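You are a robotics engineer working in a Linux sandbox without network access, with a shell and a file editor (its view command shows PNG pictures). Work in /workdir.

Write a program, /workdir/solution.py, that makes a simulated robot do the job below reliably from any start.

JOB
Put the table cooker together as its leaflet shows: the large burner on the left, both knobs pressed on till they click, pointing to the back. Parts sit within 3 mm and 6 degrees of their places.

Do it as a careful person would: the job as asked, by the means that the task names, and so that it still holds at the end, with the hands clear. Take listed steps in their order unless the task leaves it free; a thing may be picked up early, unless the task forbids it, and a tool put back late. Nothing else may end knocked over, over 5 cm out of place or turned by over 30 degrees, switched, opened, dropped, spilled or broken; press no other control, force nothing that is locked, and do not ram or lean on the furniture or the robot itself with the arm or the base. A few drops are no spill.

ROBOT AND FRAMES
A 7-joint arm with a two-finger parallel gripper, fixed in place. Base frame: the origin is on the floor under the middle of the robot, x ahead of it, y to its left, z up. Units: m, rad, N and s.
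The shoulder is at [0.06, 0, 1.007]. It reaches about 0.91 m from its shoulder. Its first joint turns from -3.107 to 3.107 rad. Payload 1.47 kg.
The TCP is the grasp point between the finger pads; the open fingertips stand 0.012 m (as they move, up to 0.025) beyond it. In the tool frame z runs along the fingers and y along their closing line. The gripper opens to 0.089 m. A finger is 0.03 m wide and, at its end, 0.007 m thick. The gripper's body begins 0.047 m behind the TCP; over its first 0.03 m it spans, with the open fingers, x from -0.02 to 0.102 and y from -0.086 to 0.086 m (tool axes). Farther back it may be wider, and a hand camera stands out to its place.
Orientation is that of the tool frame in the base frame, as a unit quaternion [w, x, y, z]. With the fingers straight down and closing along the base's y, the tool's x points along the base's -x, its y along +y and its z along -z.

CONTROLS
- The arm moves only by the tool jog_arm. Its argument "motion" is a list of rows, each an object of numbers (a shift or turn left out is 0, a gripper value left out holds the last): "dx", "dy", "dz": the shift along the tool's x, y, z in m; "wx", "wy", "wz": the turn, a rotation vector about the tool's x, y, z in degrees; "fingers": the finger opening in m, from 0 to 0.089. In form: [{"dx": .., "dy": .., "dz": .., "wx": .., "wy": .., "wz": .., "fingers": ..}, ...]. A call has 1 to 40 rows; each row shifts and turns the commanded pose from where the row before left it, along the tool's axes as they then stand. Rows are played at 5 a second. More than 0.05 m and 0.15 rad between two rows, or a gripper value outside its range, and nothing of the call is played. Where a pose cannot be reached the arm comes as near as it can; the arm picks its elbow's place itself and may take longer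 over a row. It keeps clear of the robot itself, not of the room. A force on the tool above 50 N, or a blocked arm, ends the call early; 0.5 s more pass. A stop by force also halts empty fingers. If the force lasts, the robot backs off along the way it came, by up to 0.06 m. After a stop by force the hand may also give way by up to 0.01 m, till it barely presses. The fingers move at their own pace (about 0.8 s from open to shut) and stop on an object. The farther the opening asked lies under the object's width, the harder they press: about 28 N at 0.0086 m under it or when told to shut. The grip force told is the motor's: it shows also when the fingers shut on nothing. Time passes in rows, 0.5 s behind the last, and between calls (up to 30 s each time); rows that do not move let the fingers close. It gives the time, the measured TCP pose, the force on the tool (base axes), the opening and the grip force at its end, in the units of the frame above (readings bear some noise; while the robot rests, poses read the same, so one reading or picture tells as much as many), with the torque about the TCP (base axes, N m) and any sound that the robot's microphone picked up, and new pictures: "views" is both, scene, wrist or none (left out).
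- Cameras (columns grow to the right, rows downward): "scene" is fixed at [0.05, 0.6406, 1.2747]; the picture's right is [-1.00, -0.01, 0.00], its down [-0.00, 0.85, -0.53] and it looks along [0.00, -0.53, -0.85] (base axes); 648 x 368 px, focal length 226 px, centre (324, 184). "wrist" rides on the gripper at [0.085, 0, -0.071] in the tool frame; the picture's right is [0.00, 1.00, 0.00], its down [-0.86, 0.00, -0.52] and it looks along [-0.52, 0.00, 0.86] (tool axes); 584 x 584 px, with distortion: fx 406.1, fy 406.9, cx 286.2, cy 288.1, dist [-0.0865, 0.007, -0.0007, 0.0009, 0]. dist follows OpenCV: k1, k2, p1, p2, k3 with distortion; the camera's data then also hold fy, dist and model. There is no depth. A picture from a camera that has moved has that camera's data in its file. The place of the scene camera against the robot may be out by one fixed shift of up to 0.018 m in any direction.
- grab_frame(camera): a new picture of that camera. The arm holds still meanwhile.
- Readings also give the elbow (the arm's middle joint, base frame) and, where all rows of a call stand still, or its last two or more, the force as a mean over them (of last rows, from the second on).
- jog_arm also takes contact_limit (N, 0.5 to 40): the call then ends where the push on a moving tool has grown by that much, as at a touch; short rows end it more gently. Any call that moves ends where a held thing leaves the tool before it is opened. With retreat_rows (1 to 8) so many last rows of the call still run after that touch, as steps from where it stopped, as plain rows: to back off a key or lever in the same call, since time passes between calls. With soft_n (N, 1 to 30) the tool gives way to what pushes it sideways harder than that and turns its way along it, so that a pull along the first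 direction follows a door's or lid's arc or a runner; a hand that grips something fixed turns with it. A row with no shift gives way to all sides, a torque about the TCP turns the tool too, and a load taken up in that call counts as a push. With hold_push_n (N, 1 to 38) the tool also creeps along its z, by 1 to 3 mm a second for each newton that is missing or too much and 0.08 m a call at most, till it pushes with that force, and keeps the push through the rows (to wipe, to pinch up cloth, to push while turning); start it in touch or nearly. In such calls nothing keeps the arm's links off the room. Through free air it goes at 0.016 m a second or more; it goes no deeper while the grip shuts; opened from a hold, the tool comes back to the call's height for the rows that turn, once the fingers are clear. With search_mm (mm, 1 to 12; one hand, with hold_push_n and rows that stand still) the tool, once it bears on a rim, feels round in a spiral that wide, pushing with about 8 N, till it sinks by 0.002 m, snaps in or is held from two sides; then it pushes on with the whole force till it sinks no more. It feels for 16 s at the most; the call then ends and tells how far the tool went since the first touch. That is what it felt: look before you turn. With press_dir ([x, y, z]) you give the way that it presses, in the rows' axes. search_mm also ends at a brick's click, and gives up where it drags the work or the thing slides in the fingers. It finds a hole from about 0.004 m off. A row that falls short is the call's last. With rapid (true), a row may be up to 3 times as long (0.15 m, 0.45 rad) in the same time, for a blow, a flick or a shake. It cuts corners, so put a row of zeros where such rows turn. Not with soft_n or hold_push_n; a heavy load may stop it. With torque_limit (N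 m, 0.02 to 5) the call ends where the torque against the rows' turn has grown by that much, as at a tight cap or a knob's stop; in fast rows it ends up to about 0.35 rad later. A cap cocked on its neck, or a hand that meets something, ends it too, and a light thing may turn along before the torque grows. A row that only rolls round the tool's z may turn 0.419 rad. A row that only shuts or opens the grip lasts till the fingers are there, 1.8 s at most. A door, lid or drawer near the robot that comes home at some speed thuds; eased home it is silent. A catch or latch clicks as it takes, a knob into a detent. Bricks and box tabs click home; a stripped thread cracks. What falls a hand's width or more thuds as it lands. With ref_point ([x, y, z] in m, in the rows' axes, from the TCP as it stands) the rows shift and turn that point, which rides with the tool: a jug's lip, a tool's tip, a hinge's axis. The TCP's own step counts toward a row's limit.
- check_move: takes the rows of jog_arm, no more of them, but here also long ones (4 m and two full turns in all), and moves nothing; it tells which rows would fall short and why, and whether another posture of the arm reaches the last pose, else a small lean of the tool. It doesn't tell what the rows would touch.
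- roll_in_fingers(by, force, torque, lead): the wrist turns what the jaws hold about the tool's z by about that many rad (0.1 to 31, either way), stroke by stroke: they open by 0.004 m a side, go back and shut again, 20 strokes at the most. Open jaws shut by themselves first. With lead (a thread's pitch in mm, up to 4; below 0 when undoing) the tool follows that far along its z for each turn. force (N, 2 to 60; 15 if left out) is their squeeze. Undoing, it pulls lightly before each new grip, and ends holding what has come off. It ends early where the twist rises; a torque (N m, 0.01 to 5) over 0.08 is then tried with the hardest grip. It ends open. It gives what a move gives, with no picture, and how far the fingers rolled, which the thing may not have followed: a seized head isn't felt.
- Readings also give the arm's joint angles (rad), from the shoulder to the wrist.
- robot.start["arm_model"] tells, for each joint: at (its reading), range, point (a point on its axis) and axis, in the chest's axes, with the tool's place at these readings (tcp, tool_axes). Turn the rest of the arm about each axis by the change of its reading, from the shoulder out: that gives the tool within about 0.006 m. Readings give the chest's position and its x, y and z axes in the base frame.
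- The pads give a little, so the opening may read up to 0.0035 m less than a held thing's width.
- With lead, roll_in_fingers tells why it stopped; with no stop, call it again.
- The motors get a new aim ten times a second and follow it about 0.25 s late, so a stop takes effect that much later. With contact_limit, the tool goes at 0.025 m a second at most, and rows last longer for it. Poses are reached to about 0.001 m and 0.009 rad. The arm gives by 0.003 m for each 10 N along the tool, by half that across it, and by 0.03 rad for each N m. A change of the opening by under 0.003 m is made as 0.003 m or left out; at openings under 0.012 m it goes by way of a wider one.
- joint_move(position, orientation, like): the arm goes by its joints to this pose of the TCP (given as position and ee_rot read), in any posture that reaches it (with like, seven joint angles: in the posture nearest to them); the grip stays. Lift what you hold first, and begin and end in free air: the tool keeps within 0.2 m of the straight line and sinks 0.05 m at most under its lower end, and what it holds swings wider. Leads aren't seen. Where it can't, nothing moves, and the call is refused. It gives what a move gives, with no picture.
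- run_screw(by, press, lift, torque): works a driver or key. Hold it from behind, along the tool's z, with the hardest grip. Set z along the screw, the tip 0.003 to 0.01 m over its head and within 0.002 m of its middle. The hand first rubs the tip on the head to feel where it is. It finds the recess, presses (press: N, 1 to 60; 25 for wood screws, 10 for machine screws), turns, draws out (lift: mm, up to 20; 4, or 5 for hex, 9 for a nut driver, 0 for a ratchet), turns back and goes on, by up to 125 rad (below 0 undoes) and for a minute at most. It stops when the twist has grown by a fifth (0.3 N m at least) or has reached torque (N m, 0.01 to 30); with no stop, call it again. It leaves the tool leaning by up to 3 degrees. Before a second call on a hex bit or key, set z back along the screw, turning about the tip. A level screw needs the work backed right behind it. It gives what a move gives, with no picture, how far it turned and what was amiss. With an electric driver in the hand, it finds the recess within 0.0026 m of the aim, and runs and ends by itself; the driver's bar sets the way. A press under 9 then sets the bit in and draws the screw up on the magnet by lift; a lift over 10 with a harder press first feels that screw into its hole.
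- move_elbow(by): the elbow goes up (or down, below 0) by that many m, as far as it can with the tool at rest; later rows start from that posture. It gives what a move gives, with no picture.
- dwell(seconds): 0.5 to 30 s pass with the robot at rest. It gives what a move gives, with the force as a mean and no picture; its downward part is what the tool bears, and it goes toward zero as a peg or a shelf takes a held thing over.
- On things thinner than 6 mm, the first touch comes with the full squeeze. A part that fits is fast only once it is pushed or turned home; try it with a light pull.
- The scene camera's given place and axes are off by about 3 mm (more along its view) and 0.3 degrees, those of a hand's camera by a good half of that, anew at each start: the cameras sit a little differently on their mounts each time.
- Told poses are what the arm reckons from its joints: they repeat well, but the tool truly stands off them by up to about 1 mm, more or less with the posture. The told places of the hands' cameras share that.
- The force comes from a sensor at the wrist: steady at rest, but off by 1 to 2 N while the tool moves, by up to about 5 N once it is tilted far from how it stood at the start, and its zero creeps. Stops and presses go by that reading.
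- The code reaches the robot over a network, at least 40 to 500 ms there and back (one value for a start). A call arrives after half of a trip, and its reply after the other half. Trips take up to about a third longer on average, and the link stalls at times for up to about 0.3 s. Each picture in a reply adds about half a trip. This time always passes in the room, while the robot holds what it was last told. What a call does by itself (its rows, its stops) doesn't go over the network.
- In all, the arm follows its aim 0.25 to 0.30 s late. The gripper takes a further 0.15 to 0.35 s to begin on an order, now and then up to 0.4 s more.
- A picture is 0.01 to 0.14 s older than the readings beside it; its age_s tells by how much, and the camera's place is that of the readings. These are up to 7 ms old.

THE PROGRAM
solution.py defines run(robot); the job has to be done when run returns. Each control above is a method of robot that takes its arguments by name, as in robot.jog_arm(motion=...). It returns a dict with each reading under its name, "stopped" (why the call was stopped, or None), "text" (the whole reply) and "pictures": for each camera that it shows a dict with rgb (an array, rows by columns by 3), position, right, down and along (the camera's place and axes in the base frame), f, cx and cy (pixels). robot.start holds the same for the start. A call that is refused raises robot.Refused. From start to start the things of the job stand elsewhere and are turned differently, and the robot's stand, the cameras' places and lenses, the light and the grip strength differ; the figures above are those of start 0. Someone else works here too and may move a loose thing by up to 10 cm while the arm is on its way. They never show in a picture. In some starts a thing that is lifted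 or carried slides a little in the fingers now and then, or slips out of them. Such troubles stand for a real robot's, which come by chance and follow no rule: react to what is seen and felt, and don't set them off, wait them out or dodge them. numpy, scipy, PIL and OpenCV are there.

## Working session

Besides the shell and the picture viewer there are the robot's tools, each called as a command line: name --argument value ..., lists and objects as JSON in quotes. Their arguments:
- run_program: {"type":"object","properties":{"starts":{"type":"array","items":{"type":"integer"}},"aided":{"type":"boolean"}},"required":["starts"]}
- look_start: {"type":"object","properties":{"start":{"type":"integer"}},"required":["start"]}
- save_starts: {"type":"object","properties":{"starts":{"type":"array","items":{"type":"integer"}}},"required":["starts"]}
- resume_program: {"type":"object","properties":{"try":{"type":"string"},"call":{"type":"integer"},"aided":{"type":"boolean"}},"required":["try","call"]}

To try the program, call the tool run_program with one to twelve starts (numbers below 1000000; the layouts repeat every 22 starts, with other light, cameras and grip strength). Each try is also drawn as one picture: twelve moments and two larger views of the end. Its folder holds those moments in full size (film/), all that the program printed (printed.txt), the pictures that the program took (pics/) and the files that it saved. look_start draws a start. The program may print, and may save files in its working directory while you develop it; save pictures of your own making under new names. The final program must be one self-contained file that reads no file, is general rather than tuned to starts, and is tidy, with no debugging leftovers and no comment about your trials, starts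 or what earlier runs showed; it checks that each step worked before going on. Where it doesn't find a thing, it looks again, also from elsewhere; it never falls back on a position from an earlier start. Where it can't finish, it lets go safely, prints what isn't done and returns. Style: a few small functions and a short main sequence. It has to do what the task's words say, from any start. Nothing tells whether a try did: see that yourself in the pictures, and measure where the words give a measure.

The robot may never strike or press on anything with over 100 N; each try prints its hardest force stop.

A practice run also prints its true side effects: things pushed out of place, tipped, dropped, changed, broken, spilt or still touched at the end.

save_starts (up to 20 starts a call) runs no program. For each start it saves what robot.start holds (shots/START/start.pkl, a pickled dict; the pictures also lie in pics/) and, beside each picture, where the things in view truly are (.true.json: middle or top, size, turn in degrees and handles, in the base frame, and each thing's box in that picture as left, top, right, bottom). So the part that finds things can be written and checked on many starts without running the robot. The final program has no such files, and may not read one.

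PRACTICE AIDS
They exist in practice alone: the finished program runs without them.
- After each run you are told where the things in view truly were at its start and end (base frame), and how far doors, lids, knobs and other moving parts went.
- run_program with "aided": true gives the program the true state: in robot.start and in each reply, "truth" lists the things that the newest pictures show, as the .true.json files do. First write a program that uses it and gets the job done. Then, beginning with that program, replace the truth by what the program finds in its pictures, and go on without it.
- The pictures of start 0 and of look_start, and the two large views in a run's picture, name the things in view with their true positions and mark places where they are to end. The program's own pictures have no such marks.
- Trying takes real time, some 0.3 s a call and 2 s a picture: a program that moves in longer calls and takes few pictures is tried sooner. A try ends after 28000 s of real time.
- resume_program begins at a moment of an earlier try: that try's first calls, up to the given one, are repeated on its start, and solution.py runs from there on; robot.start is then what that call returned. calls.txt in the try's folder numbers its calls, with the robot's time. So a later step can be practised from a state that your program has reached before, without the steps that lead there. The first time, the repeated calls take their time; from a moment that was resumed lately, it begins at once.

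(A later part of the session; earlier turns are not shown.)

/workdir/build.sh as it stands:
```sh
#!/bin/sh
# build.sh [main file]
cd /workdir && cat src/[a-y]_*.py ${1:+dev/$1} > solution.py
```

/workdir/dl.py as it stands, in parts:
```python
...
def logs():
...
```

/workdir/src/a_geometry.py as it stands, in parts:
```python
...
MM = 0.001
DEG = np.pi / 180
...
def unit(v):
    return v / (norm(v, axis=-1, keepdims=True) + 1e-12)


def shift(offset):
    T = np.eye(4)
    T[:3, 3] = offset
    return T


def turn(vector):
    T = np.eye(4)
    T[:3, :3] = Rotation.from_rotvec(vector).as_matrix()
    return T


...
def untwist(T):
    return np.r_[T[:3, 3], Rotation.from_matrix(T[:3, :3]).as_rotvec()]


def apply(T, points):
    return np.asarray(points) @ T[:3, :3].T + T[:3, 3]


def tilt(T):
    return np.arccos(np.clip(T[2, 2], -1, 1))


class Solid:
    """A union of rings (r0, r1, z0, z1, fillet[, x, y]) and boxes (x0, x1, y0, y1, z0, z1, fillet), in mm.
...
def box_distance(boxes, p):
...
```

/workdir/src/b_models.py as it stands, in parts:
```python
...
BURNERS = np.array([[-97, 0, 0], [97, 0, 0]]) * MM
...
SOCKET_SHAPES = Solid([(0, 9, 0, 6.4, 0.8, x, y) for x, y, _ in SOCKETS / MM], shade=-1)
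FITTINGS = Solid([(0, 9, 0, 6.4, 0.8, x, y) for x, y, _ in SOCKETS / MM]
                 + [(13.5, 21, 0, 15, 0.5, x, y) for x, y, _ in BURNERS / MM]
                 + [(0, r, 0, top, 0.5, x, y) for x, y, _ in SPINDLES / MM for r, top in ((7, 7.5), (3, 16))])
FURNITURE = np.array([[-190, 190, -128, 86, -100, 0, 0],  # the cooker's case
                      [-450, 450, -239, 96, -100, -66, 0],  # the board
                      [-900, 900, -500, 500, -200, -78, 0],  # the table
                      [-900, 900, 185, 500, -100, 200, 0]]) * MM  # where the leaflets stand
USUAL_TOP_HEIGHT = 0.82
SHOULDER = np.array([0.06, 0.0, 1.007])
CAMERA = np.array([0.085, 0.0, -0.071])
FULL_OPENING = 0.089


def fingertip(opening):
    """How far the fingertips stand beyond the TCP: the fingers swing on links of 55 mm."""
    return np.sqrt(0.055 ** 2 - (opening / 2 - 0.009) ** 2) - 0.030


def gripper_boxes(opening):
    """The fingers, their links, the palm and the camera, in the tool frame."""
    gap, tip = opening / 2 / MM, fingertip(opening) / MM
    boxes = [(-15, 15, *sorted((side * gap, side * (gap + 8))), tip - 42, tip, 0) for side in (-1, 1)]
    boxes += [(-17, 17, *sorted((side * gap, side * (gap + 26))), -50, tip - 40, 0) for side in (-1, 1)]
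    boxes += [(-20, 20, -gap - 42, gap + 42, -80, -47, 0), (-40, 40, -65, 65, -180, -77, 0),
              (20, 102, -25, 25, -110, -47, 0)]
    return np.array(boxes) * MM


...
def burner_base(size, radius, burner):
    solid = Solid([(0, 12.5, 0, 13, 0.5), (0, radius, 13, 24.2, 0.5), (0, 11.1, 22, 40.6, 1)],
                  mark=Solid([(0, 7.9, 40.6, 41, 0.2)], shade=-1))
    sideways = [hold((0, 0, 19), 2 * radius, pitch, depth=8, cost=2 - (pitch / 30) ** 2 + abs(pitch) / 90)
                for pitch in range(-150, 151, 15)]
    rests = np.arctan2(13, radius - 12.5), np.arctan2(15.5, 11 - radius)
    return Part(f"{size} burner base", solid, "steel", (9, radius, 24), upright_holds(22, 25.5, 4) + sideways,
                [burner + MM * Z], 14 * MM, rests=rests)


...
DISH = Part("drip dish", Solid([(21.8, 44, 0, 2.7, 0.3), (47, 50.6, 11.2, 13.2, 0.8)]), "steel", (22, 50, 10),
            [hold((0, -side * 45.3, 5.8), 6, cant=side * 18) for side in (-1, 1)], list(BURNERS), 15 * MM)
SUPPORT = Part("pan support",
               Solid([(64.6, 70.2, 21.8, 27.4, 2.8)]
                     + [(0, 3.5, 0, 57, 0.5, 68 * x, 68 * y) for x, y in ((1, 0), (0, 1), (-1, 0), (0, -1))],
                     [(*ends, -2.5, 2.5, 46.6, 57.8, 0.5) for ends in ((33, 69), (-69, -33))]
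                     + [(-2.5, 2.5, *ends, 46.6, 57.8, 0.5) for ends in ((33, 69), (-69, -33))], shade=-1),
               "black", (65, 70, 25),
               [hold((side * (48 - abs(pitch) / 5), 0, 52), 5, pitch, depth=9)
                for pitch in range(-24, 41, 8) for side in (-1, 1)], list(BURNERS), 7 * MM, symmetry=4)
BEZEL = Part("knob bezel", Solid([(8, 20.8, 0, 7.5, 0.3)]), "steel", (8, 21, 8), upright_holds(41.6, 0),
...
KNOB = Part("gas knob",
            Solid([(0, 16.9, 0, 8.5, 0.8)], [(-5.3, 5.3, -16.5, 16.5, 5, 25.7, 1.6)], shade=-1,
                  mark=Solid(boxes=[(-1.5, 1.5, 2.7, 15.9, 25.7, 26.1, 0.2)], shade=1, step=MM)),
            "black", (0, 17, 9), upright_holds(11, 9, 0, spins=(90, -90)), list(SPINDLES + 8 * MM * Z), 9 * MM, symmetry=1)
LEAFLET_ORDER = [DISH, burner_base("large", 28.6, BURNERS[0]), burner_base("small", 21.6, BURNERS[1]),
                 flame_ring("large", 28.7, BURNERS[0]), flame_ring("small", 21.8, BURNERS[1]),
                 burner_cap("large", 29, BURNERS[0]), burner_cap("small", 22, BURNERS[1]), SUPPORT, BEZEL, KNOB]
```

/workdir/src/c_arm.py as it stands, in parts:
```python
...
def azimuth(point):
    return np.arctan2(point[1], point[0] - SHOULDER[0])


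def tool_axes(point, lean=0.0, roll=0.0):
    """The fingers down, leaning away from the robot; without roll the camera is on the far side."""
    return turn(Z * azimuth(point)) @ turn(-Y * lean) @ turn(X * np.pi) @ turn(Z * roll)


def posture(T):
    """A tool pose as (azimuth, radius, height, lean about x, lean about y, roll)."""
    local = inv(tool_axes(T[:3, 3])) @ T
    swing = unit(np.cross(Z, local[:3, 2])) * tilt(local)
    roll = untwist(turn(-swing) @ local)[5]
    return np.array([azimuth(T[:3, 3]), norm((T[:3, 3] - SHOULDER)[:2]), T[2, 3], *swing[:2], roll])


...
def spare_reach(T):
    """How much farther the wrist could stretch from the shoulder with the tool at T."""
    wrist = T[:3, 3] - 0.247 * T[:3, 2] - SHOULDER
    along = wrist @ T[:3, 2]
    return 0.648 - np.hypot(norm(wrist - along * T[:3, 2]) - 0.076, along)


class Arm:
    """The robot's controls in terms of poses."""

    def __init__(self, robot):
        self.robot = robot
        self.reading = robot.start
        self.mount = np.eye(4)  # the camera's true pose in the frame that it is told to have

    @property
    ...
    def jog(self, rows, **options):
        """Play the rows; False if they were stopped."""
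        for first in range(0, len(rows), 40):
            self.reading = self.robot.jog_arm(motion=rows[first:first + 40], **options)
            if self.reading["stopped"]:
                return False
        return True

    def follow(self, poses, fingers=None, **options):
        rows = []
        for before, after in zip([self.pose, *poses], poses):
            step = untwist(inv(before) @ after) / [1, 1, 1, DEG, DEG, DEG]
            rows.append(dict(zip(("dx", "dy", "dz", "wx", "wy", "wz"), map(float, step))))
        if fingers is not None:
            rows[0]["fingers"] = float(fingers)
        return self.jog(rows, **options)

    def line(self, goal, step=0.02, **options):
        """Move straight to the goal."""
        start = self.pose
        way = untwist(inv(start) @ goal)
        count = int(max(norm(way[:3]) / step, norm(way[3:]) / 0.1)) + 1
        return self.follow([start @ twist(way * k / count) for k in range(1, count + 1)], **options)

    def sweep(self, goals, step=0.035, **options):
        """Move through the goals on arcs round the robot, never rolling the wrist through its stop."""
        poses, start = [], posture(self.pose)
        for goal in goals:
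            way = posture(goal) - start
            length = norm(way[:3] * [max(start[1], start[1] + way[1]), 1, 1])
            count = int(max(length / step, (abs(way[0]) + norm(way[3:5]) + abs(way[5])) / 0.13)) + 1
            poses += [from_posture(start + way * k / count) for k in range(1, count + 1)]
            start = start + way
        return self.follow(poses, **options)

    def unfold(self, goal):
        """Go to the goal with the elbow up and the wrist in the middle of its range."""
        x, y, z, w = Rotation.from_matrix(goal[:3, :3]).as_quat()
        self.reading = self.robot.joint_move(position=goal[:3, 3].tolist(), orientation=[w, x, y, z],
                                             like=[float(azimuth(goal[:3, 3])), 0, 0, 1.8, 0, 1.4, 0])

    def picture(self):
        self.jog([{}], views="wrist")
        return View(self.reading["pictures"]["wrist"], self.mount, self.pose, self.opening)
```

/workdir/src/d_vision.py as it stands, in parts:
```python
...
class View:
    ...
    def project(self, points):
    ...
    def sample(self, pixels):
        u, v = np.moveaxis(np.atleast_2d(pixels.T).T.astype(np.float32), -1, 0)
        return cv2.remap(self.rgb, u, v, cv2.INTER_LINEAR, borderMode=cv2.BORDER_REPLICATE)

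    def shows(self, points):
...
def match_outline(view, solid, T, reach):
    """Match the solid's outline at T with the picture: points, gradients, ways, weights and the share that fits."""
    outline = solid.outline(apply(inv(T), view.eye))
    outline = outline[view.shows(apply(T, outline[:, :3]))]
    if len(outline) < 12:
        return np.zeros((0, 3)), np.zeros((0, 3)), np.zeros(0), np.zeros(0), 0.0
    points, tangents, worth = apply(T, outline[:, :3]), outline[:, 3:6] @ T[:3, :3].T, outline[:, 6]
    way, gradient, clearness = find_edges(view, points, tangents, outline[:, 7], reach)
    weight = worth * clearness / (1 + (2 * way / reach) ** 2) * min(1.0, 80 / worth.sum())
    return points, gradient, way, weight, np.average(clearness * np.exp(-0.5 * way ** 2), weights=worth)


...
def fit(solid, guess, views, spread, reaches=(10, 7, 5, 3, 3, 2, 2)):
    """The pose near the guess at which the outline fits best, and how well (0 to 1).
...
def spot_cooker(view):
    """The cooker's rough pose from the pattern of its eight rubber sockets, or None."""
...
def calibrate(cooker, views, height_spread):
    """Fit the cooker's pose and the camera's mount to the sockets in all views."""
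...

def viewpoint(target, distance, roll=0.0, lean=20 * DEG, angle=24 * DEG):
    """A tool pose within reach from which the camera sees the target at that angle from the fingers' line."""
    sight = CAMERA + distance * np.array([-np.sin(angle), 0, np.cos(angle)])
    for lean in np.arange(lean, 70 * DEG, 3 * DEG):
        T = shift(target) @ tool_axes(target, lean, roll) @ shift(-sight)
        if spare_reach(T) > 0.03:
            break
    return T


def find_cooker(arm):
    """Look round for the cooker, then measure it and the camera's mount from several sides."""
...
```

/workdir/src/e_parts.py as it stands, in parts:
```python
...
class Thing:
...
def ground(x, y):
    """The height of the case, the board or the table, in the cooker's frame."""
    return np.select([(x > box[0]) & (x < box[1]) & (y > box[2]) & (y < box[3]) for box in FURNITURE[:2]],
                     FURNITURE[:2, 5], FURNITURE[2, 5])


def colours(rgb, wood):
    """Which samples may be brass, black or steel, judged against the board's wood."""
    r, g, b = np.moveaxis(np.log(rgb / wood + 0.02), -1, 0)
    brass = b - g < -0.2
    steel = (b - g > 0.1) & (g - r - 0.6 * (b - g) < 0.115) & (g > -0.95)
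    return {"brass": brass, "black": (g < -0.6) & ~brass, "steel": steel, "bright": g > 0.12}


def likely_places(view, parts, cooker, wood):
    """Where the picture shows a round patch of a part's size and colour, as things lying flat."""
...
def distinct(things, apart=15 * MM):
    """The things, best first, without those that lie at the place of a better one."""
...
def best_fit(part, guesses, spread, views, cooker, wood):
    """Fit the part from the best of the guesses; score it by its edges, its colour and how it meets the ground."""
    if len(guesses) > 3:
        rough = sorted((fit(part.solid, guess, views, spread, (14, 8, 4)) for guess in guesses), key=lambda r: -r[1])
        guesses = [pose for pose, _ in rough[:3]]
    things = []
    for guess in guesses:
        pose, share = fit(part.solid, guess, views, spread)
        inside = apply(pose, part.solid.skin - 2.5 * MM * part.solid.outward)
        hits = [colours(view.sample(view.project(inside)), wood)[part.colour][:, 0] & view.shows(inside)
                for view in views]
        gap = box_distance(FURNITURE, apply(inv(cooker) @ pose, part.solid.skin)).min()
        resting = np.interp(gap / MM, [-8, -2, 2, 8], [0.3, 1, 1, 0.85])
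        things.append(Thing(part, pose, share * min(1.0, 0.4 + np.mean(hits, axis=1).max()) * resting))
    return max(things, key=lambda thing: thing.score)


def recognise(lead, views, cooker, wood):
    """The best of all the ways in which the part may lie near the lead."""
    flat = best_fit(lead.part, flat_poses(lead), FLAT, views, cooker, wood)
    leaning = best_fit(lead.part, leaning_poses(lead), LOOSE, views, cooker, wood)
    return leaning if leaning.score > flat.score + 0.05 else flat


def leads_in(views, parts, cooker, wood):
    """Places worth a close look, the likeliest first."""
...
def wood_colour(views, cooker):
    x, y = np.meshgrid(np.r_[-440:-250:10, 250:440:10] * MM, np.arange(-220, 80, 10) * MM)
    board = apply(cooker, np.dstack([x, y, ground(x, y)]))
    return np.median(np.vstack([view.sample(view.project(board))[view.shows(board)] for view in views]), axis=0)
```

View /workdir/v.png

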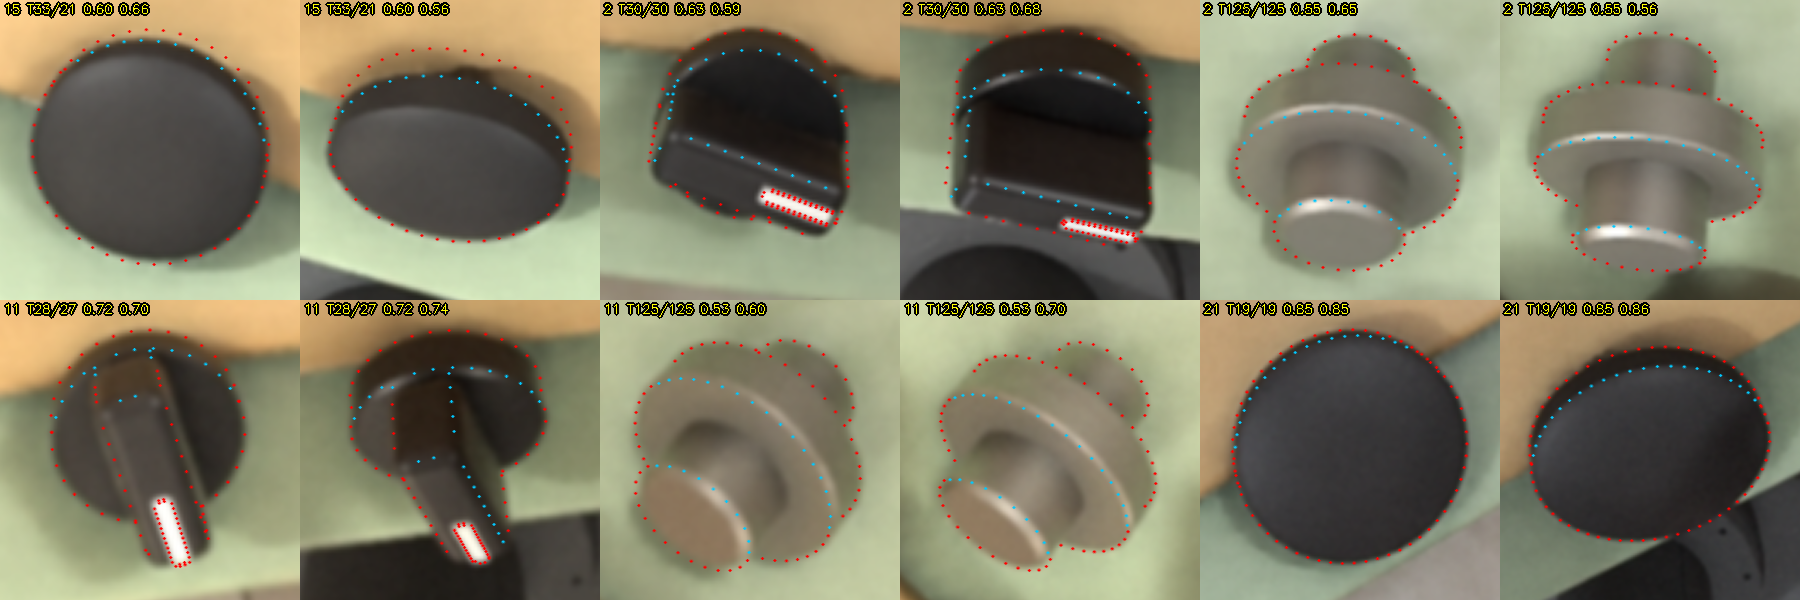

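```bash
cd /workdir && python - <<'E'
s=open('src/d_vision.py').read()
s=s.replace("    weight = worth * clearness / (1 + (2 * way / reach) ** 2) * min(1.0, 80 / worth.sum())\n",
"    weight = worth ** (reach / 2) * clearness / (1 + (2 * way / reach) ** 2) * min(1.0, 80 / worth.sum())\n")
s=s[:s.index('def viewpoint')].rstrip()+'\n'
open('src/d_vision.py','w').write(s)
s=open('src/e_parts.py').read()
s=s.replace("min(1.0, 0.4 + np.mean","min(1.0, 0.55 + np.mean")
s+='''

def clutter_in(views, point, cooker, wood, but=None):
    """Points over the board near a place at which all the views show something else than wood or table."""
    centre = apply(inv(cooker), point)
    x, y, height = np.meshgrid(centre[0] + np.arange(-130, 131, 4) * MM, centre[1] + np.arange(-130, 131, 4) * MM,
                               np.arange(6, 55, 12) * MM)
    points = apply(cooker, np.stack([x, y, ground(x, y) + height], -1)[(ground(x, y) < 0) & (y > -0.26)])
    points = points[views[0].shows(points)]
    for view in views:
        masks = colours(view.sample(view.project(points)), wood)
        points = points[(masks["brass"] | masks["black"] | masks["steel"])[:, 0] | ~view.shows(points)]
    if but:
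        hull = cv2.convexHull(np.float32(views[0].project(but.points)))
        points = points[[cv2.pointPolygonTest(hull, pixel, True) < -7 for pixel in views[0].project(points).tolist()]]
    return points
'''
open('src/e_parts.py','w').write(s)

s=open('src/b_models.py').read()
a=s.index('    boxes += [(-20, 20'); b=s.index('    return np.array(boxes) * MM')
s=s[:a]+'''    boxes += [(-23, 23, -gap - 45, gap + 45, -80, -45, 0), (-44, 44, -68, 68, -200, -75, 0),
              (20, 105, -28, 28, -110, -45, 0)]
'''+s[b:]
s=s.replace("FULL_OPENING = 0.089\n","FULL_OPENING = 0.089\nPLAY = 0.010  # how much wider than a part the fingers are opened\n")
open('src/b_models.py','w').write(s)

s=open('src/c_arm.py').read()
s=s.replace('''class Arm:''','''def viewpoint(target, distance, roll=0.0, lean=20 * DEG, angle=24 * DEG):
    """A tool pose within reach from which the camera sees the target at that angle from the fingers' line."""
    sight = CAMERA + distance * np.array([-np.sin(angle), 0, np.cos(angle)])
    for lean in np.arange(lean, 70 * DEG, 3 * DEG):
        T = shift(target) @ tool_axes(target, lean, roll) @ shift(-sight)
        if spare_reach(T) > 0.03:
            break
    return T


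class Arm:''')
s=s.replace('''    def sweep(self''','''    def settle(self, goal, **options):
        """Work off the small errors that the joints leave."""
        for _ in range(5):
            miss = untwist(inv(self.pose) @ goal)
            if norm(miss[:3]) < 0.35 * MM and norm(miss[3:]) < 0.4 * DEG:
                break
            if not self.line(goal, **options):
                return False
        return norm(self.pose[:3, 3] - goal[:3, 3]) < 1.5 * MM

    def grip(self, opening):
        self.jog([{"fingers": float(np.clip(opening, 0, FULL_OPENING))}])

    def sweep(self''')
s=s.replace("        return self.jog(rows, **options)\n\n    def line","        return self.jog(rows + [{}], **options)\n\n    def line")
s=s.replace('''        self.jog([{}], views="wrist")
''','''        self.jog([{}], views="wrist")
''')
open('src/c_arm.py','w').write(s)
E
cat > src/f_plan.py <<'E'


# ---------------------------------------------------------------- choosing how to hold a part

BACK_OFF = shift(-0.035 * Z)
EDGES = Solid(boxes=FURNITURE[:2] / MM, step=4 * MM).skin


@dataclass
class Move:
    """How a part gets from one pose to another, with the tool at hold in the part's frame."""
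    start: np.ndarray
    goal: np.ndarray
    hold: np.ndarray
    width: float


def corners(boxes):
    return np.array([(x, y, z) for box in boxes for x in box[0:2] for y in box[2:4] for z in box[4:6]])


def spun(pose, part):
    """The poses that look the same as this one."""
    count = part.symmetry or 24
    return [pose @ turn(Z * 2 * np.pi * k / count) for k in range(count)]


def raised(tool, points, height):
    """The tool, lifted until the points that ride with it are at that height or above."""
    return shift(Z * max(0.0, height - apply(tool, points)[:, 2].min())) @ tool


def strain(tool, lift):
    """How awkward a pose is for the arm, there and lifted; infinite if out of its range."""
    spare = min(spare_reach(tool), spare_reach(shift(Z * lift) @ tool))
    _, _, _, swing_x, swing_y, roll = posture(tool)
    if not 0.012 < spare < 0.45 or abs(roll) > 150 * DEG or np.hypot(swing_x, swing_y) > 55 * DEG:
        return np.inf
    return (max(0.0, 0.045 - spare) / 0.03) ** 2 + (roll / 1.9) ** 2 + (swing_x ** 2 + swing_y ** 2) / 0.8 ** 2


def crowding(tool, width, cooker, known, clutter):
    """How near the gripper comes to its surroundings; infinite if it would touch what is known to be there."""
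    boxes = np.vstack([gripper_boxes(width)[:2], gripper_boxes(width + PLAY)])
    room = min(box_distance(FURNITURE, apply(inv(cooker) @ at, corners(boxes))).min() for at in (tool, tool @ BACK_OFF))
    if room < 0.9 * MM or box_distance(boxes, apply(inv(tool), known)).min(initial=1) < 0.9 * MM:
        return np.inf
    return 0.05 * np.clip(1 - box_distance(boxes, apply(inv(tool), clutter)) / (5 * MM), 0, 1).sum()


def easiest(poses, hold, width, cooker, known, clutter, height):
    """Of the part's poses, each with a cost, the one that suits this hold best: (cost, pose)."""
    known = known[norm(known - poses[0][1][:3, 3], axis=1) < 0.22]
    options = [(cost + strain(pose @ hold, max(height - pose[2, 3], 0)), pose) for cost, pose in poses]
    best = np.inf, None
    for cost, pose in sorted(options, key=lambda option: option[0]):
        if cost >= best[0]:
            break
        cost += crowding(pose @ hold, width, cooker, known, clutter)
        if cost < best[0]:
            best = cost, pose
    return best


def plan(thing, goals, cooker, known, clutter, height, luck):
    """The easiest move of a thing to one of the goals, or None; luck varies the choice after a failure."""
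    starts = [(luck(), pose) for pose in spun(thing.pose, thing.part)]
    best, least = None, np.inf
    for hold, width, cost in sorted(thing.part.holds, key=lambda entry: entry[2]):
        if cost >= least:
            break
        taking, start = easiest(starts, hold, width, cooker, known, clutter, height)
        if cost + taking < least:
            leaving, goal = easiest(goals, hold, width, cooker, known, clutter, height)
            total = cost + taking + leaving + luck()
            if total < least:
                best, least = Move(start, goal, hold, width), total
    return best


def resting_poses(part, spot):
    """The ways to set a part down at a spot, each with a cost: best upright, else leaning toward the robot."""
    poses = []
    for rank, lean in enumerate((0.0, *part.rests)):
        for way in np.arange(-180, 180, 15) * DEG:
            for spin in (0, np.pi) if lean else (0,):
                pose = turn(Z * (azimuth(spot) + way)) @ turn(-Y * lean) @ turn(Z * spin)
                points = apply(pose, part.solid.skin)
                pose = shift(spot - np.r_[points[:, :2].mean(0), points[:, 2].min()]) @ pose
                awkward = abs(way) if lean else 0.0
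                poses.append((10 * rank + 2 * awkward, pose))
    return poses
E
cat > src/g_job.py <<'E'


# ---------------------------------------------------------------- the job

class GiveUp(Exception):
    pass


class Job:
    """The arm and what is known about the work place."""

    def __init__(self, robot):
        self.arm = Arm(robot)
        self.cooker = self.wood = None
        self.leads, self.seated = [], []
        self.random = np.random.default_rng(0)

    @property
    def known(self):
        """Points on the edges of everything whose place is known."""
        return np.vstack([apply(self.cooker, EDGES), apply(self.cooker, FITTINGS.skin)]
                         + [thing.points for thing in self.seated])

    @property
    def free_height(self):
        return self.known[:, 2].max() + 0.014

    def travel(self, goal, load=None, **options):
        """Go up, across above everything, and down to the goal."""
        points = corners(gripper_boxes(self.arm.opening))
        points = points if load is None else np.vstack([points, load])
        way = [raised(pose, points, self.free_height) for pose in (self.arm.pose, goal)]
        return self.arm.sweep(way + [goal], **options)

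    def picture(self):
        view = self.arm.picture()
        view.screens.append((self.cooker, FURNITURE[:1]))
        return view

    def look(self, point, distance, roll=0.0, lean=22 * DEG, angle=22 * DEG):
        goal = viewpoint(point, distance, roll, lean, angle)
        goal = raised(goal, corners(gripper_boxes(0.03)), self.free_height + 0.01)
        self.travel(goal)
        if self.arm.opening < 0.08:
            self.arm.grip(FULL_OPENING)
        if abs(self.arm.reading["joint angles"][2]) > 0.5 and goal[2, 3] > self.free_height + 0.07:
            self.arm.unfold(goal)
        return self.picture()

    def find_cooker(self):
        """Look round for the cooker, feel its height, and measure it and the camera's mount from several sides."""
        places = [(radius, angle * DEG) for radius in (0.62, 0.48) for angle in (25, 0, 50, -25, 75, -50, -75)]
        for k, (radius, angle) in enumerate(places):
            target = np.array([SHOULDER[0] + radius * np.cos(angle), radius * np.sin(angle), USUAL_TOP_HEIGHT])
            self.arm.sweep([viewpoint(target, 0.42)]) if k else self.arm.unfold(viewpoint(target, 0.42))
            cooker = spot_cooker(self.arm.picture())
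            if cooker is None:
                continue
            views = []
            for point, distance, roll in ((0 * X, 0.28, 100), (0 * X, 0.30, 0), (0 * X, 0.28, -100),
                                          (BURNERS[0], 0.19, 0), (BURNERS[1], 0.19, 0)):
                self.arm.sweep([viewpoint(apply(cooker, point), distance, roll * DEG, 10 * DEG, 28 * DEG)])
                views.append(self.arm.picture())
            self.cooker, self.arm.mount, share = calibrate(cooker, views, 20)
            if share > 0.5:
                self.cooker[2, 3] = self.feel_top()
                self.cooker, self.arm.mount, _ = calibrate(self.cooker, views, 0.01)
                return
        raise GiveUp("the cooker was not found")

    def feel_top(self):
        point = apply(self.cooker, [0, -0.03, 0])
        tool = shift(point) @ tool_axes(point, 8 * DEG) @ shift(-fingertip(0.02) * Z)
        self.travel(shift(0.012 * Z) @ tool, fingers=0.02)
        if self.arm.line(shift(-0.006 * Z) @ tool, step=MM, contact_limit=3):
            raise GiveUp("the cooker's top is not where it was seen")
        return apply(self.arm.pose, corners(gripper_boxes(self.arm.opening)[:2]))[:, 2].min()

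    def survey(self, offset=(0.0, 0.0)):
        """Look along the board and note where the loose parts seem to be."""
        views = []
        for x in (0.40, 0.14, -0.14, -0.40):
            point = apply(self.cooker, [x + offset[0], offset[1] - 0.11, FURNITURE[1, 5]])
            facing = azimuth(point) - untwist(self.cooker)[5] - np.pi / 2
            views.append(self.look(point, 0.43, facing, 22 * DEG, 20 * DEG))
        if self.wood is None:
            self.wood = wood_colour(views, self.cooker)
        parts = [part for part in LEAFLET_ORDER if sum(t.part is part for t in self.seated) < len(part.seats)]
        self.leads = leads_in(views, parts, self.cooker, self.wood)

    def is_loose(self, thing):
        return all(norm(thing.centre - other.centre) > 0.02 for other in self.seated if other.part is thing.part)

    def examine(self, lead):
        """Look closely from two sides: the thing at or near the lead and the clutter round it, or None."""
        for _ in range(3):
            distance = 0.21 + lead.part.face[1] * MM
            views = [self.look(lead.centre, distance), self.look(lead.centre, distance - 0.03, 0, 10 * DEG, 38 * DEG)]
            others = distinct(likely_places(views[0], [lead.part], self.cooker, self.wood))
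            things = (recognise(place, views, self.cooker, self.wood) for place in [lead] + others[:3])
            thing = next((thing for thing in things if thing.score > 0.48 and self.is_loose(thing)), None)
            if thing is None:
                return None
            if norm(thing.centre - lead.centre) < 0.005 or norm(thing.centre - lead.centre) < 0.03 and thing.score > 0.62:
                break
            lead = thing
        return thing, clutter_in(views, thing.centre, self.cooker, self.wood, but=thing)

    def locate(self, part, seat):
        """Follow the leads, and look over the board again from elsewhere when they run out."""
        for offset in ((0.0, 0.07), (0.08, -0.04), (-0.08, 0.12), None):
            leads = [lead for lead in self.leads if lead.part is part and self.is_loose(lead)][:4]
            count = len(part.seats) - sum(thing.part is part for thing in self.seated)
            leads[:count] = sorted(leads[:count], key=lambda lead: (lead.score < 1) * norm(lead.centre - seat[:3, 3]))
            for lead in leads:
                self.leads.remove(lead)
                found = self.examine(lead)
                if found:
                    self.leads = [lead for lead in self.leads if norm(lead.centre - found[0].centre) > 0.025]
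                    return found
            if offset:
                self.survey(offset)
        raise GiveUp(f"no loose {part.name} was found")

    def free_spot(self, thing):
        """A bare place on the board beside the cooker, and the clutter round it."""
        side = np.sign(apply(inv(self.cooker), thing.centre)[0])
        x, y = np.meshgrid(side * np.arange(0.28, 0.40, 0.01), np.arange(-0.18, -0.03, 0.01))
        spots = apply(self.cooker, np.dstack([x, y, ground(x, y)]).reshape(-1, 3))
        view = self.look(spots.mean(0), 0.33)
        clutter = clutter_in([view], spots.mean(0), self.cooker, self.wood, but=thing)
        room = np.array([norm((clutter - spot)[:, :2], axis=1).min(initial=0.08) for spot in spots])
        return spots[np.argmax(room - 0.1 * norm(spots - SHOULDER, axis=1))], clutter

    def pick(self, part, move):
        """Take the part; False if it is no longer there or the fingers didn't get it."""
        arm = self.arm
        self.travel(move.start @ move.hold @ BACK_OFF, fingers=min(move.width + PLAY, FULL_OPENING))
        pose, share = fit(part.solid, move.start, [self.picture()], (1, 1, 0.1, 0.2, 0.2, 1), (4, 3, 2, 2))
        if share < 0.35 or norm(pose[:3, 3] - move.start[:3, 3]) > 3 * MM:
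            return False
        grasp = pose @ move.hold
        near = grasp @ shift(-0.012 * Z)
        if not (arm.line(near, contact_limit=5) and arm.settle(near, contact_limit=5)
                and arm.line(grasp, step=2 * MM, contact_limit=5) and arm.settle(grasp, contact_limit=5)):
            self.let_go(move.width)
            return False
        arm.grip(0)
        if not self.holds(move):
            self.let_go(move.width)
            return False
        move.hold = inv(pose) @ arm.pose
        return True

    def holds(self, move):
        return max(1.2 * MM, move.width - 6 * MM) < self.arm.opening < move.width + 4 * MM

    def let_go(self, width):
        self.arm.grip(width + PLAY)
        self.arm.line(self.arm.pose @ BACK_OFF)

    def line_up(self, part, move, above):
        """Hover with the part over its goal, seeing how it sits in the fingers; the goal as seen from here, or None."""
        for _ in range(4):
            hover = shift(Z * above) @ move.goal @ move.hold
            self.arm.settle(hover)
            view = self.picture()
            if not self.holds(move):
                return None
            expected = view.tool @ inv(move.hold)
            pose, share = fit(part.solid, expected, [view], (2, 0.5, 1, 2, 3, 2), (10, 7, 5, 3, 2, 2))
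            move.hold = inv(pose) @ view.tool
            change = untwist(inv(expected) @ pose)
            if norm(change[:3]) < 1.5 * MM and norm(change[3:]) < 3 * DEG:
                break
        cooker, share = fit(SOCKET_SHAPES, self.cooker, [view], (0.3, 0.3, 0.05, 0.01, 0.01, 0.05), (3, 2, 2))
        return cooker @ inv(self.cooker) @ move.goal

    def put(self, part, move, entry):
        """Carry the part to its goal and set it down there; False if it was lost on the way."""
        arm = self.arm
        load = apply(inv(move.hold), part.solid.skin)
        self.travel(shift(Z * (entry + 0.008)) @ move.goal @ move.hold, load)
        for _ in range(3):
            goal = self.line_up(part, move, entry + 0.008) if self.holds(move) else None
            if goal is None:
                return False
            home = goal @ move.hold
            arm.settle(shift(Z * (entry + 0.002)) @ home, contact_limit=4)
            arm.line(shift(Z * -0.002) @ home, step=1.5 * MM, contact_limit=4)
            if part is KNOB:
                arm.jog([{}] * 10, hold_push_n=36)
            if arm.pose[2, 3] - home[2, 3] < 2 * MM:
                break
            arm.line(shift(Z * (entry + 0.008)) @ home)
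        self.let_go(move.width)
        return True

    def sits(self, part, seat):
        """Whether a picture from here shows the part in its seat."""
        pose, share = fit(part.solid, seat, [self.picture()], (2, 2, 2, 5, 5, 5), (5, 3, 2, 2))
        miss = untwist(inv(seat) @ pose)
        return share > 0.35 and norm(miss[:3]) < 2.5 * MM and norm(miss[3:]) < 5 * DEG

    def install(self, part, place):
        seat = self.cooker @ shift(place) @ turn(Z * np.pi / 4 * (part is SUPPORT))
        for attempt in range(10):
            thing, clutter = self.locate(part, seat)

            def luck():
                return self.random.uniform(0, min(attempt, 3))

            goals = [(0.0, pose) for pose in spun(seat, part)]
            move = plan(thing, goals, self.cooker, self.known, clutter, self.free_height, luck)
            direct = move is not None
            if not direct:
                spot, more = self.free_spot(thing)
                move = plan(thing, resting_poses(part, spot), self.cooker, self.known, np.vstack([clutter, more]),
                            self.free_height, luck)
            if move is None:
                raise GiveUp(f"the {part.name} lies where it can't be taken")
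            last_seen = move.start
            if self.pick(part, move):
                delivered = self.put(part, move, part.entry if direct else 0.0)
                if delivered and direct and self.sits(part, move.goal):
                    self.seated.append(Thing(part, move.goal))
                    return
                last_seen = move.goal if delivered else self.arm.pose @ inv(move.hold)
            self.leads.insert(0, Thing(part, shift(last_seen[:3, 3])))
        raise GiveUp(f"the {part.name} would not go into its seat")


def run(robot):
    job = Job(robot)
    try:
        job.find_cooker()
        job.survey()
        for part in LEAFLET_ORDER:
            for place in part.seats:
                job.install(part, place)
    except GiveUp as reason:
        print(f"Not done: {reason}.")
    job.look(job.cooker[:3, 3], 0.35)
E
cat > dev/trace.py <<'E'


# ======== dev tracing
import pickle, time, functools
LOG = []; STATE = {}
np.set_printoptions(suppress=True, linewidth=200, precision=2)
def six(T): return (untwist(T) / [MM, MM, MM, DEG, DEG, DEG]).round(1)
def where(T):
    C = STATE['job'].cooker
    return "%s T%.0f" % ((apply(inv(C), T[:3, 3]) / MM).round(1), tilt(T) / DEG)
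def P(*a): print("%5.0f" % STATE['job'].arm.reading['clock'], *a)
def wrap(owner, name, after):
    f = owner[name] if isinstance(owner, dict) else getattr(owner, name)
    @functools.wraps(f)
    def g(*a, **k):
        STATE.setdefault('stack', []).append(name)
        try: r = f(*a, **k)
        finally: STATE['stack'].pop()
        after(r, *a, **k); return r
    if isinstance(owner, dict): owner[name] = g
    else: setattr(owner, name, g)
G = globals()
def _jog(r, arm, rows, **o):
    STATE['calls'] = STATE.get('calls', 0) + (len(rows) + 39) // 40
    t = arm.reading['text']
    extra = [l for l in t.split('\n') if any(w in l.lower() for w in ('short', 'sound', 'heard', 'click', 'thud'))]
    if arm.reading['stopped'] or extra or 'hold_push_n' in o:
        P('   jog#%d' % STATE['calls'], STATE['stack'][-2:], o, 'stopped:', arm.reading['stopped'], 'F', np.round(arm.reading['wrist_force'], 1), 'gap %.1f' % (arm.opening / MM), [e[:160] for e in extra])
wrap(Arm, 'jog', _jog)
def _unfold(r, arm, goal): STATE['calls'] = STATE.get('calls', 0) + 1
wrap(Arm, 'unfold', _unfold)
def _pic(v, arm):
    v.n = STATE['calls']; v.raw = arm.reading['pictures']['wrist']; v.opening = arm.opening
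    LOG.append(dict(kind='pic', n=v.n, pic=v.raw, mount=arm.mount, tool=v.tool, opening=arm.opening, stack=list(STATE['stack']), q=arm.reading['joint angles']))
wrap(Arm, 'picture', _pic)
def _fit(r, solid, guess, views, spread, *a):
    st = STATE['stack']
    if 'best_fit' not in st:
        name = next((p.name for p in LEAFLET_ORDER if p.solid is solid), 'sockets')
        P('   fit', st[-1], name, 'pic', views[0].n, 'd', six(inv(guess) @ r[0]), 'share %.2f' % r[1])
        LOG.append(dict(kind='fit', n=[v.n for v in views], name=name, guess=guess, pose=r[0], share=r[1], stack=list(st)))
wrap(G, 'fit', _fit)
wrap(G, 'best_fit', lambda *a, **k: None)
def _rec(r, lead, views, *a):
    P('  recognise', r.part.name, where(r.pose), 'score %.2f' % r.score, 'pics', [v.n for v in views])
    LOG.append(dict(kind='fit', n=[v.n for v in views], name=r.part.name, guess=lead.pose, pose=r.pose, share=r.score, stack=['recognise']))
wrap(G, 'recognise', _rec)
wrap(G, 'calibrate', lambda r, *a: P('calibrate', r[0][:3, 3].round(4).tolist(), six(r[1]), round(r[2], 2)))
def _plan(m, thing, goals, cooker, known, clutter, *a):
    if m is None: return P('  plan: none')
    f = lambda T: "lean %.0f roll %.0f spare %.0f" % (180 - tilt(T) / DEG, posture(T)[5] / DEG, spare_reach(T) / MM)
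    P('  plan: pitch %.0f w %.0f | pick' % (180 - tilt(m.hold) / DEG, m.width / MM), f(m.start @ m.hold), 'crowd %.1f' % crowding(m.start @ m.hold, m.width, cooker, known, clutter), '| put', where(m.goal), f(m.goal @ m.hold))
wrap(G, 'plan', _plan)
wrap(Arm, 'grip', lambda r, arm, o: P('   grip#%d' % STATE['calls'], 'gap %.1f' % (arm.opening / MM), 'N', arm.reading['gripper_force'], 'F', np.round(arm.reading['wrist_force'], 1)) if o == 0 else None)
def _settle(r, arm, goal, **o):
    m = six(inv(goal) @ arm.pose)
    if not r or norm(m[:3]) > .6: P('   settle', STATE['stack'][-1], r, m)
wrap(Arm, 'settle', _settle)
def _line(r, arm, goal, step=0.02, **o):
    if step < 2 * MM: P('   line#%d' % STATE['calls'], STATE['stack'][-1], r, 'miss', ((arm.pose[:3, 3] - goal[:3, 3]) / MM).round(1), 'F', np.round(arm.reading['wrist_force'], 1))
wrap(Arm, 'line', _line)
def _sweep(r, arm, goals, **o):
    m = norm(arm.pose[:3, 3] - goals[-1][:3, 3])
    if m > .004: P('   SWEEP missed by %.0f' % (m / MM), STATE['stack'][-2:], np.round(arm.reading['joint angles'], 2), arm.reading['text'][:200])
wrap(Arm, 'sweep', _sweep)
for n in ('pick', 'put', 'sits'): wrap(Job, n, lambda r, *a, n=n: P('  %s ->' % n, r, '#%d' % STATE['calls']) if not r else None)
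for n in ('line_up', 'feel_top', 'examine', 'let_go', 'look', 'travel'): wrap(Job, n, lambda *a, **k: None)
wrap(Job, 'survey', lambda r, job, *a: P('survey', len(job.leads), 'leads #%d' % STATE['calls']))
def _inst(r, job, part, place):
    P('DONE', part.name, '#%d' % STATE['calls'], 'q3 %.2f' % job.arm.reading['joint angles'][2])
    pickle.dump({k: v for k, v in dict(cooker=job.cooker, wood=job.wood, mount=job.arm.mount, leads=[(l.part.name, l.pose, l.score) for l in job.leads], seated=[(l.part.name, l.pose) for l in job.seated], calls=STATE['calls']).items()}, open('state%d.pkl' % len(job.seated), 'wb'))
wrap(Job, 'install', _inst)
_init = Job.__init__
def init(self, robot):
    _init(self, robot); STATE['job'] = self
Job.__init__ = init
_run = run
def run(robot):
    try: _run(robot)
    finally:
        job = STATE['job']
        pickle.dump(dict(log=LOG, cooker=job.cooker, wood=job.wood), open('log.pkl', 'wb'))
        print('END seated', len(job.seated))
E
./build.sh trace.py; cat > t8.py <<'E'
from dl import *
import sys
from multiprocessing import Pool
cv2.setNumThreads(1)
LL=[L for L in logs() if L['start'] in (2,11,15,18,20,21)]
def job(i):
    L=LL[i]; C=L['cooker']; o=[f"== {L['start']}"]
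    for l in L['log']: l['view'].screens.append((C,FURNITURE[:1]))
    wood=wood_colour(L['survey'],C); seated=[]
    J=Job.__new__(Job); J.cooker=C; J.seated=seated
    for part in LEAFLET_ORDER:
      for place,(t,v) in zip(part.seats,[c for c in L['close'] if c[0]['name']==part.name]):
        P=[x for x in distinct(likely_places(v[0],[part],C,wood)) if norm(x.centre-t['centre'])<.03]
        r=recognise(P[0],v,C,wood); t0=time.time()
        cl=clutter_in(v,r.centre,C,wood,r)
        seat=C@shift(place)@turn(Z*np.pi/4*(part is SUPPORT))
        m=plan(r,[(0,p) for p in spun(seat,part)],C,J.known,cl,J.free_height,lambda:0)
        if m is None:
            spot=apply(C,[.33,-.1,-.066]); m=plan(r,resting_poses(part,spot),C,J.known,cl,J.free_height,lambda:0); o.append('   (staged)')
        f = lambda T: "lean %.0f roll %.0f spare %.0f" % (180 - tilt(T) / DEG, posture(T)[5] / DEG, spare_reach(T) / MM)
        if m is None: o.append(f"{part.name} T{t['tilt']} NONE")
        elif t['tilt'] or L['start']==15 or crowding(m.start@m.hold,m.width,C,J.known,cl)>.2: o.append(f"{part.name} T{t['tilt']}/{tilt(r.pose)/DEG:.0f} {r.score:.2f} pitch {180-tilt(m.hold)/DEG:.0f} | {f(m.start@m.hold)} crowd {crowding(m.start@m.hold,m.width,C,J.known,cl):.1f}/{len(cl)} | T{tilt(m.goal)/DEG:.0f} {f(m.goal@m.hold)} {time.time()-t0:.1f}s")
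        seated.append(Thing(part,seat))
    return '\n'.join(o)
with Pool(2) as p:
    for r in p.imap(job,range(len(LL))): print(r,flush=True)
E
export OMP_NUM_THREADS=1 OPENBLAS_NUM_THREADS=1; time python t8.py
```

```text
== 15
   (staged)
drip dish T0 NONE
   (staged)
drip dish T0 NONE
large burner base T0/0 0.75 pitch 14 | lean 14 roll -7 spare 144 crowd 0.0/1166 | T0 lean 14 roll 6 spare 65 0.2s
small burner base T0/0 0.81 pitch 14 | lean 14 roll 20 spare 107 crowd 0.1/2960 | T0 lean 14 roll 6 spare 59 0.2s
large flame ring T0/0 0.68 pitch 14 | lean 14 roll 16 spare 196 crowd 0.0/2351 | T0 lean 14 roll 6 spare 61 0.2s
small flame ring T0/0 0.75 pitch 14 | lean 14 roll -1 spare 225 crowd 0.0/1646 | T0 lean 14 roll 5 spare 55 0.1s
large burner cap T0/0 0.94 pitch 14 | lean 14 roll 25 spare 229 crowd 0.0/1051 | T0 lean 14 roll 6 spare 59 0.1s
small burner cap T33/32 0.88 pitch 14 | lean 44 roll -13 spare 373 crowd 0.0/890 | T0 lean 14 roll 5 spare 54 0.2s
pan support T7/7 0.80 pitch 32 | lean 27 roll -21 spare 47 crowd 0.0/949 | T0 lean 32 roll -42 spare 133 0.1s
pan support T0/0 0.76 pitch 24 | lean 24 roll 33 spare 45 crowd 0.0/1878 | T0 lean 24 roll 38 spare 112 0.1s
knob bezel T0/0 0.85 pitch 7 | lean 7 roll 38 spare 227 crowd 0.0/1237 | T0 lean 7 roll 2 spare 134 0.2s
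knob bezel T0/0 0.87 pitch 0 | lean 0 roll 33 spare 200 crowd 0.0/1380 | T0 lean 0 roll -6 spare 105 0.1s
gas knob T0/0 0.71 pitch 0 | lean 0 roll 36 spare 212 crowd 0.0/1237 | T0 lean 0 roll 2 spare 105 0.1s
gas knob T0/0 0.73 pitch 7 | lean 7 roll -42 spare 234 crowd 0.0/1255 | T0 lean 7 roll -6 spare 136 0.1s
== 2
   (staged)
drip dish T0 NONE
   (staged)
drip dish T13 NONE
   (staged)
small burner base T125/125 0.57 pitch 150 | lean 25 roll 5 spare 40 crowd 0.0/5187 | T124 lean 26 roll -91 spare 43 0.5s
small flame ring T21/20 0.72 pitch 7 | lean 26 roll 3 spare 276 crowd 0.0/1101 | T0 lean 7 roll -6 spare 40 0.1s
pan support T7/7 0.76 pitch 32 | lean 27 roll 23 spare 45 crowd 0.0/2446 | T0 lean 32 roll 41 spare 146 0.1s
gas knob T30/29 0.63 pitch 0 | lean 29 roll 113 spare 397 crowd 0.0/1134 | T0 lean 0 roll 6 spare 115 0.1s
== 11
   (staged)
drip dish T0 NONE
   (staged)
drip dish T0 NONE
   (staged)
small burner base T125 NONE
pan support T7/7 0.81 pitch 16 | lean 12 roll -4 spare 76 crowd 0.0/1633 | T0 lean 16 roll -48 spare 153 0.1s
knob bezel T23/22 0.75 pitch 7 | lean 16 roll -3 spare 413 crowd 0.0/864 | T0 lean 7 roll -5 spare 150 0.1s
   (staged)
gas knob T28/27 0.72 pitch 0 | lean 27 roll -18 spare 444 crowd 0.0/889 | T0 lean 0 roll -0 spare 43 0.1s
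== 18
   (staged)
drip dish T0 NONE
   (staged)
drip dish T0 NONE
pan support T7/7 0.80 pitch 32 | lean 27 roll -7 spare 33 crowd 0.0/100 | T0 lean 32 roll -42 spare 139 0.1s
== 20
   (staged)
drip dish T0 NONE
   (staged)
drip dish T11 NONE
small flame ring T24/24 0.74 pitch 7 | lean 31 roll -2 spare 374 crowd 0.0/538 | T0 lean 7 roll -1 spare 31 0.2s
pan support T7/7 0.83 pitch 8 | lean 6 roll -18 spare 62 crowd 0.0/403 | T0 lean 8 roll -48 spare 85 0.1s
pan support T7/7 0.79 pitch 40 | lean 35 roll 10 spare 39 crowd 0.0/3754 | T0 lean 40 roll 31 spare 176 0.1s
== 21
   (staged)
drip dish T0 NONE
   (staged)
drip dish T0 NONE
small burner base T0/0 0.81 pitch 21 | lean 21 roll -6 spare 50 crowd 0.3/1990 | T0 lean 21 roll 2 spare 158 0.2s
large burner cap T19/19 0.85 pitch 7 | lean 13 roll -9 spare 323 crowd 0.0/650 | T0 lean 7 roll 5 spare 49 0.1s
   (staged)
pan support T7 NONE
real	1m3.943s
user	1m52.733s
sys	0m3.220s
```

```bash
cd /workdir && sed -i 's/-side \* 45.3, 5.8)/-side * 45.4, 6.3)/' src/b_models.py && cat > t9.py <<'E'
from dl import *
for L in logs():
    C=L['cooker']; wood=wood_colour(L['survey'],C)
    for t,v in L['close']:
        if (L['start'],t['name'],t['tilt']) in ((11,'small burner base',125),(21,'pan support',7),(11,'drip dish',0),(11,'gas knob',28)):
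            part=[p for p in LEAFLET_ORDER if p.name==t['name']][0]
            P=[x for x in distinct(likely_places(v[0],[part],C,wood)) if norm(x.centre-t['centre'])<.03]
            r=recognise(P[0],v,C,wood); print(t['name'],(inv(turn(Z*azimuth(r.centre)))@r.pose)[:3,:3].round(2).tolist(),norm((r.centre-SHOULDER)[:2]),box_distance(FURNITURE,apply(inv(C),r.points)).min())
            rows=[]
            for h,w,c in part.holds:
                for p in spun(r.pose,part):
                    T=p@h; b=np.vstack([gripper_boxes(w)[:2], gripper_boxes(w + PLAY)])
                    room=box_distance(FURNITURE,apply(inv(C)@T,corners(b))).min()
                    rows.append((180-tilt(h)/DEG,180-tilt(T)/DEG,posture(T)[5]/DEG,spare_reach(T)/MM,spare_reach(shift(Z*(.85-p[2,3]))@T)/MM,room/MM))
            rows=np.array(rows); ok=rows[(abs(rows[:,2])<150)&(rows[:,5]>-2)]
            np.set_printoptions(suppress=True); print(ok[np.argsort(-ok[:,4])][:7].round(1))
E
python t9.py
```

```text
drip dish [[0.31, 0.95, -0.0], [-0.95, 0.31, -0.0], [0.0, 0.0, 1.0]] 0.5620121331609641 8.648333635952188e-06
[[  18.    18.   -93.2  287.2  277.7    1. ]
 [  18.    18.    86.8  287.2  277.7    1. ]
 [  18.    18.   103.4  284.   274.4    0.9]
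 [  18.    18.   -76.6  284.   274.4    0.9]
 [  18.    18.  -109.7  280.   270.2    1. ]
 [  18.    18.    70.3  280.   270.2    1. ]
 [  18.    18.   -60.2  270.6  260.6    0.9]]
gas knob [[-0.29, -0.85, -0.44], [0.95, -0.29, -0.07], [-0.07, -0.44, 0.89]] 0.38689476619209817 4.593011282677528e-05
[[ 28.   54.6 -20.  475.1 520.6   7.6]
 [ 21.   47.6 -19.5 474.1 509.8   8. ]
 [ 14.   40.6 -19.  470.9 491.5   8.3]
 [  7.   33.7 -18.6 461.3 467.3   8.4]
 [  0.   26.7 -18.1 444.5 439.2   8.5]
 [  7.   19.9 -17.7 423.2 408.7  10.3]
 [ 14.   13.1 -17.3 396.5 376.   10.3]]
small burner base [[-0.21, 0.76, 0.62], [0.6, 0.6, -0.53], [-0.77, 0.26, -0.58]] 0.7993841647737905 -0.0035420210312970407
[[ 150.    24.7 -136.1    5.5    4.7    2.6]
 [ 150.    24.7   43.9    5.5    4.7    2.6]
 [ 135.    17.    53.    -2.4   -4.9    0.2]
 [ 135.    17.  -127.    -2.4   -4.9    0.2]
 [ 150.    25.7 -147.3  -16.2  -17.8   -0.4]
 [ 150.    25.7   32.7  -16.2  -17.8   -0.4]
 [ 135.    10.  -136.6  -35.1  -39.7    5.7]]
drip dish [[0.97, -0.23, 0.0], [0.23, 0.97, -0.0], [-0.0, 0.0, 1.0]] 0.6499603657498534 7.793327644273207e-05
[[  18.    18.   -88.1  199.4  191.8    9.3]
 [  18.    18.    91.9  199.4  191.8    9.3]
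 [  18.    18.    75.6  195.5  187.8   13. ]
 [  18.    18.  -104.4  195.5  187.8   13. ]
 [  18.    18.   108.2  193.2  185.3    2.1]
 [  18.    18.   -71.8  193.2  185.3    2.1]
 [  18.    18.    59.4  181.9  173.7   13. ]]
pan support [[0.63, -0.77, 0.12], [0.77, 0.64, 0.01], [-0.09, 0.09, 0.99]] 0.8267134179354294 -0.00023889275676675092
[[  40.    35.2   40.1   12.2    5.8   31.7]
 [  32.    27.3   40.4   -6.9  -16.6   32.9]
 [  40.    35.2  -51.4  -17.6  -24.7   31.6]
 [  24.    19.5 -139.2  -28.8  -41.2   34.5]
 [  24.    19.5   40.8  -28.8  -41.2   34.5]
 [  32.    27.3  -51.7  -32.8  -43.    33. ]
 [  40.    35.2   36.5  -41.9  -46.4   24.8]]
```

```bash
cd /workdir && python - <<'E'
s=open('src/b_models.py').read()
s=s.replace("range(-150, 151, 15)]","range(-170, 181, 10)]").replace("range(-24, 41, 8)","range(-24, 57, 8)")
open('src/b_models.py','w').write(s)
s=open('src/f_plan.py').read()
s=s.replace("pose = turn(Z * (azimuth(spot) + way)) @ turn(-Y * lean) @ turn(Z * spin)","pose = turn(Z * (azimuth(spot) - np.pi / 2 + way)) @ turn(X * lean) @ turn(Z * (np.pi / 2 + spin) * (lean > 0))")
s=s.replace("abs(way) if lean else 0.0","abs(way) if lean or part.symmetry == 1 else 0.0")
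open('src/f_plan.py','w').write(s)
s=open('src/e_parts.py').read()
s=s.replace('''        resting = np.interp(gap / MM, [-8, -2, 2, 8], [0.3, 1, 1, 0.85])
''','''        resting = np.interp(gap / MM, [-9, -4, 3, 8], [0.3, 1, 1, 0.85])
        if abs(gap) < 4 * MM:
            sight = unit(sum(view.eye - pose[:3, 3] for view in views))
            pose = shift(-gap * sight / sight[2]) @ pose
''')
s=s.replace('''    if but:
        hull = cv2.convexHull(np.float32(views[0].project(but.points)))
        points = points[[cv2.pointPolygonTest(hull, pixel, True) < -7 for pixel in views[0].project(points).tolist()]]
    return points''','''        hull = cv2.convexHull(np.float32(view.project(but.points)))
        points = points[[cv2.pointPolygonTest(hull, pixel, True) < -6 for pixel in view.project(points).tolist()]]
    return points''').replace("wood, but=None)","wood, but)")
open('src/e_parts.py','w').write(s)
s=open('src/g_job.py').read()
s=s.replace("views = [self.look(lead.centre, distance), self.look(lead.centre, distance - 0.03, 0, 10 * DEG, 38 * DEG)]","views = [self.look(lead.centre, distance, roll * DEG, 20 * DEG, 28 * DEG) for roll in (-35, 35)]")
s=s.replace("distance = 0.21 + lead","distance = 0.20 + lead")
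open('src/g_job.py','w').write(s)
E
./build.sh trace.py
```

```text
(no output)
```

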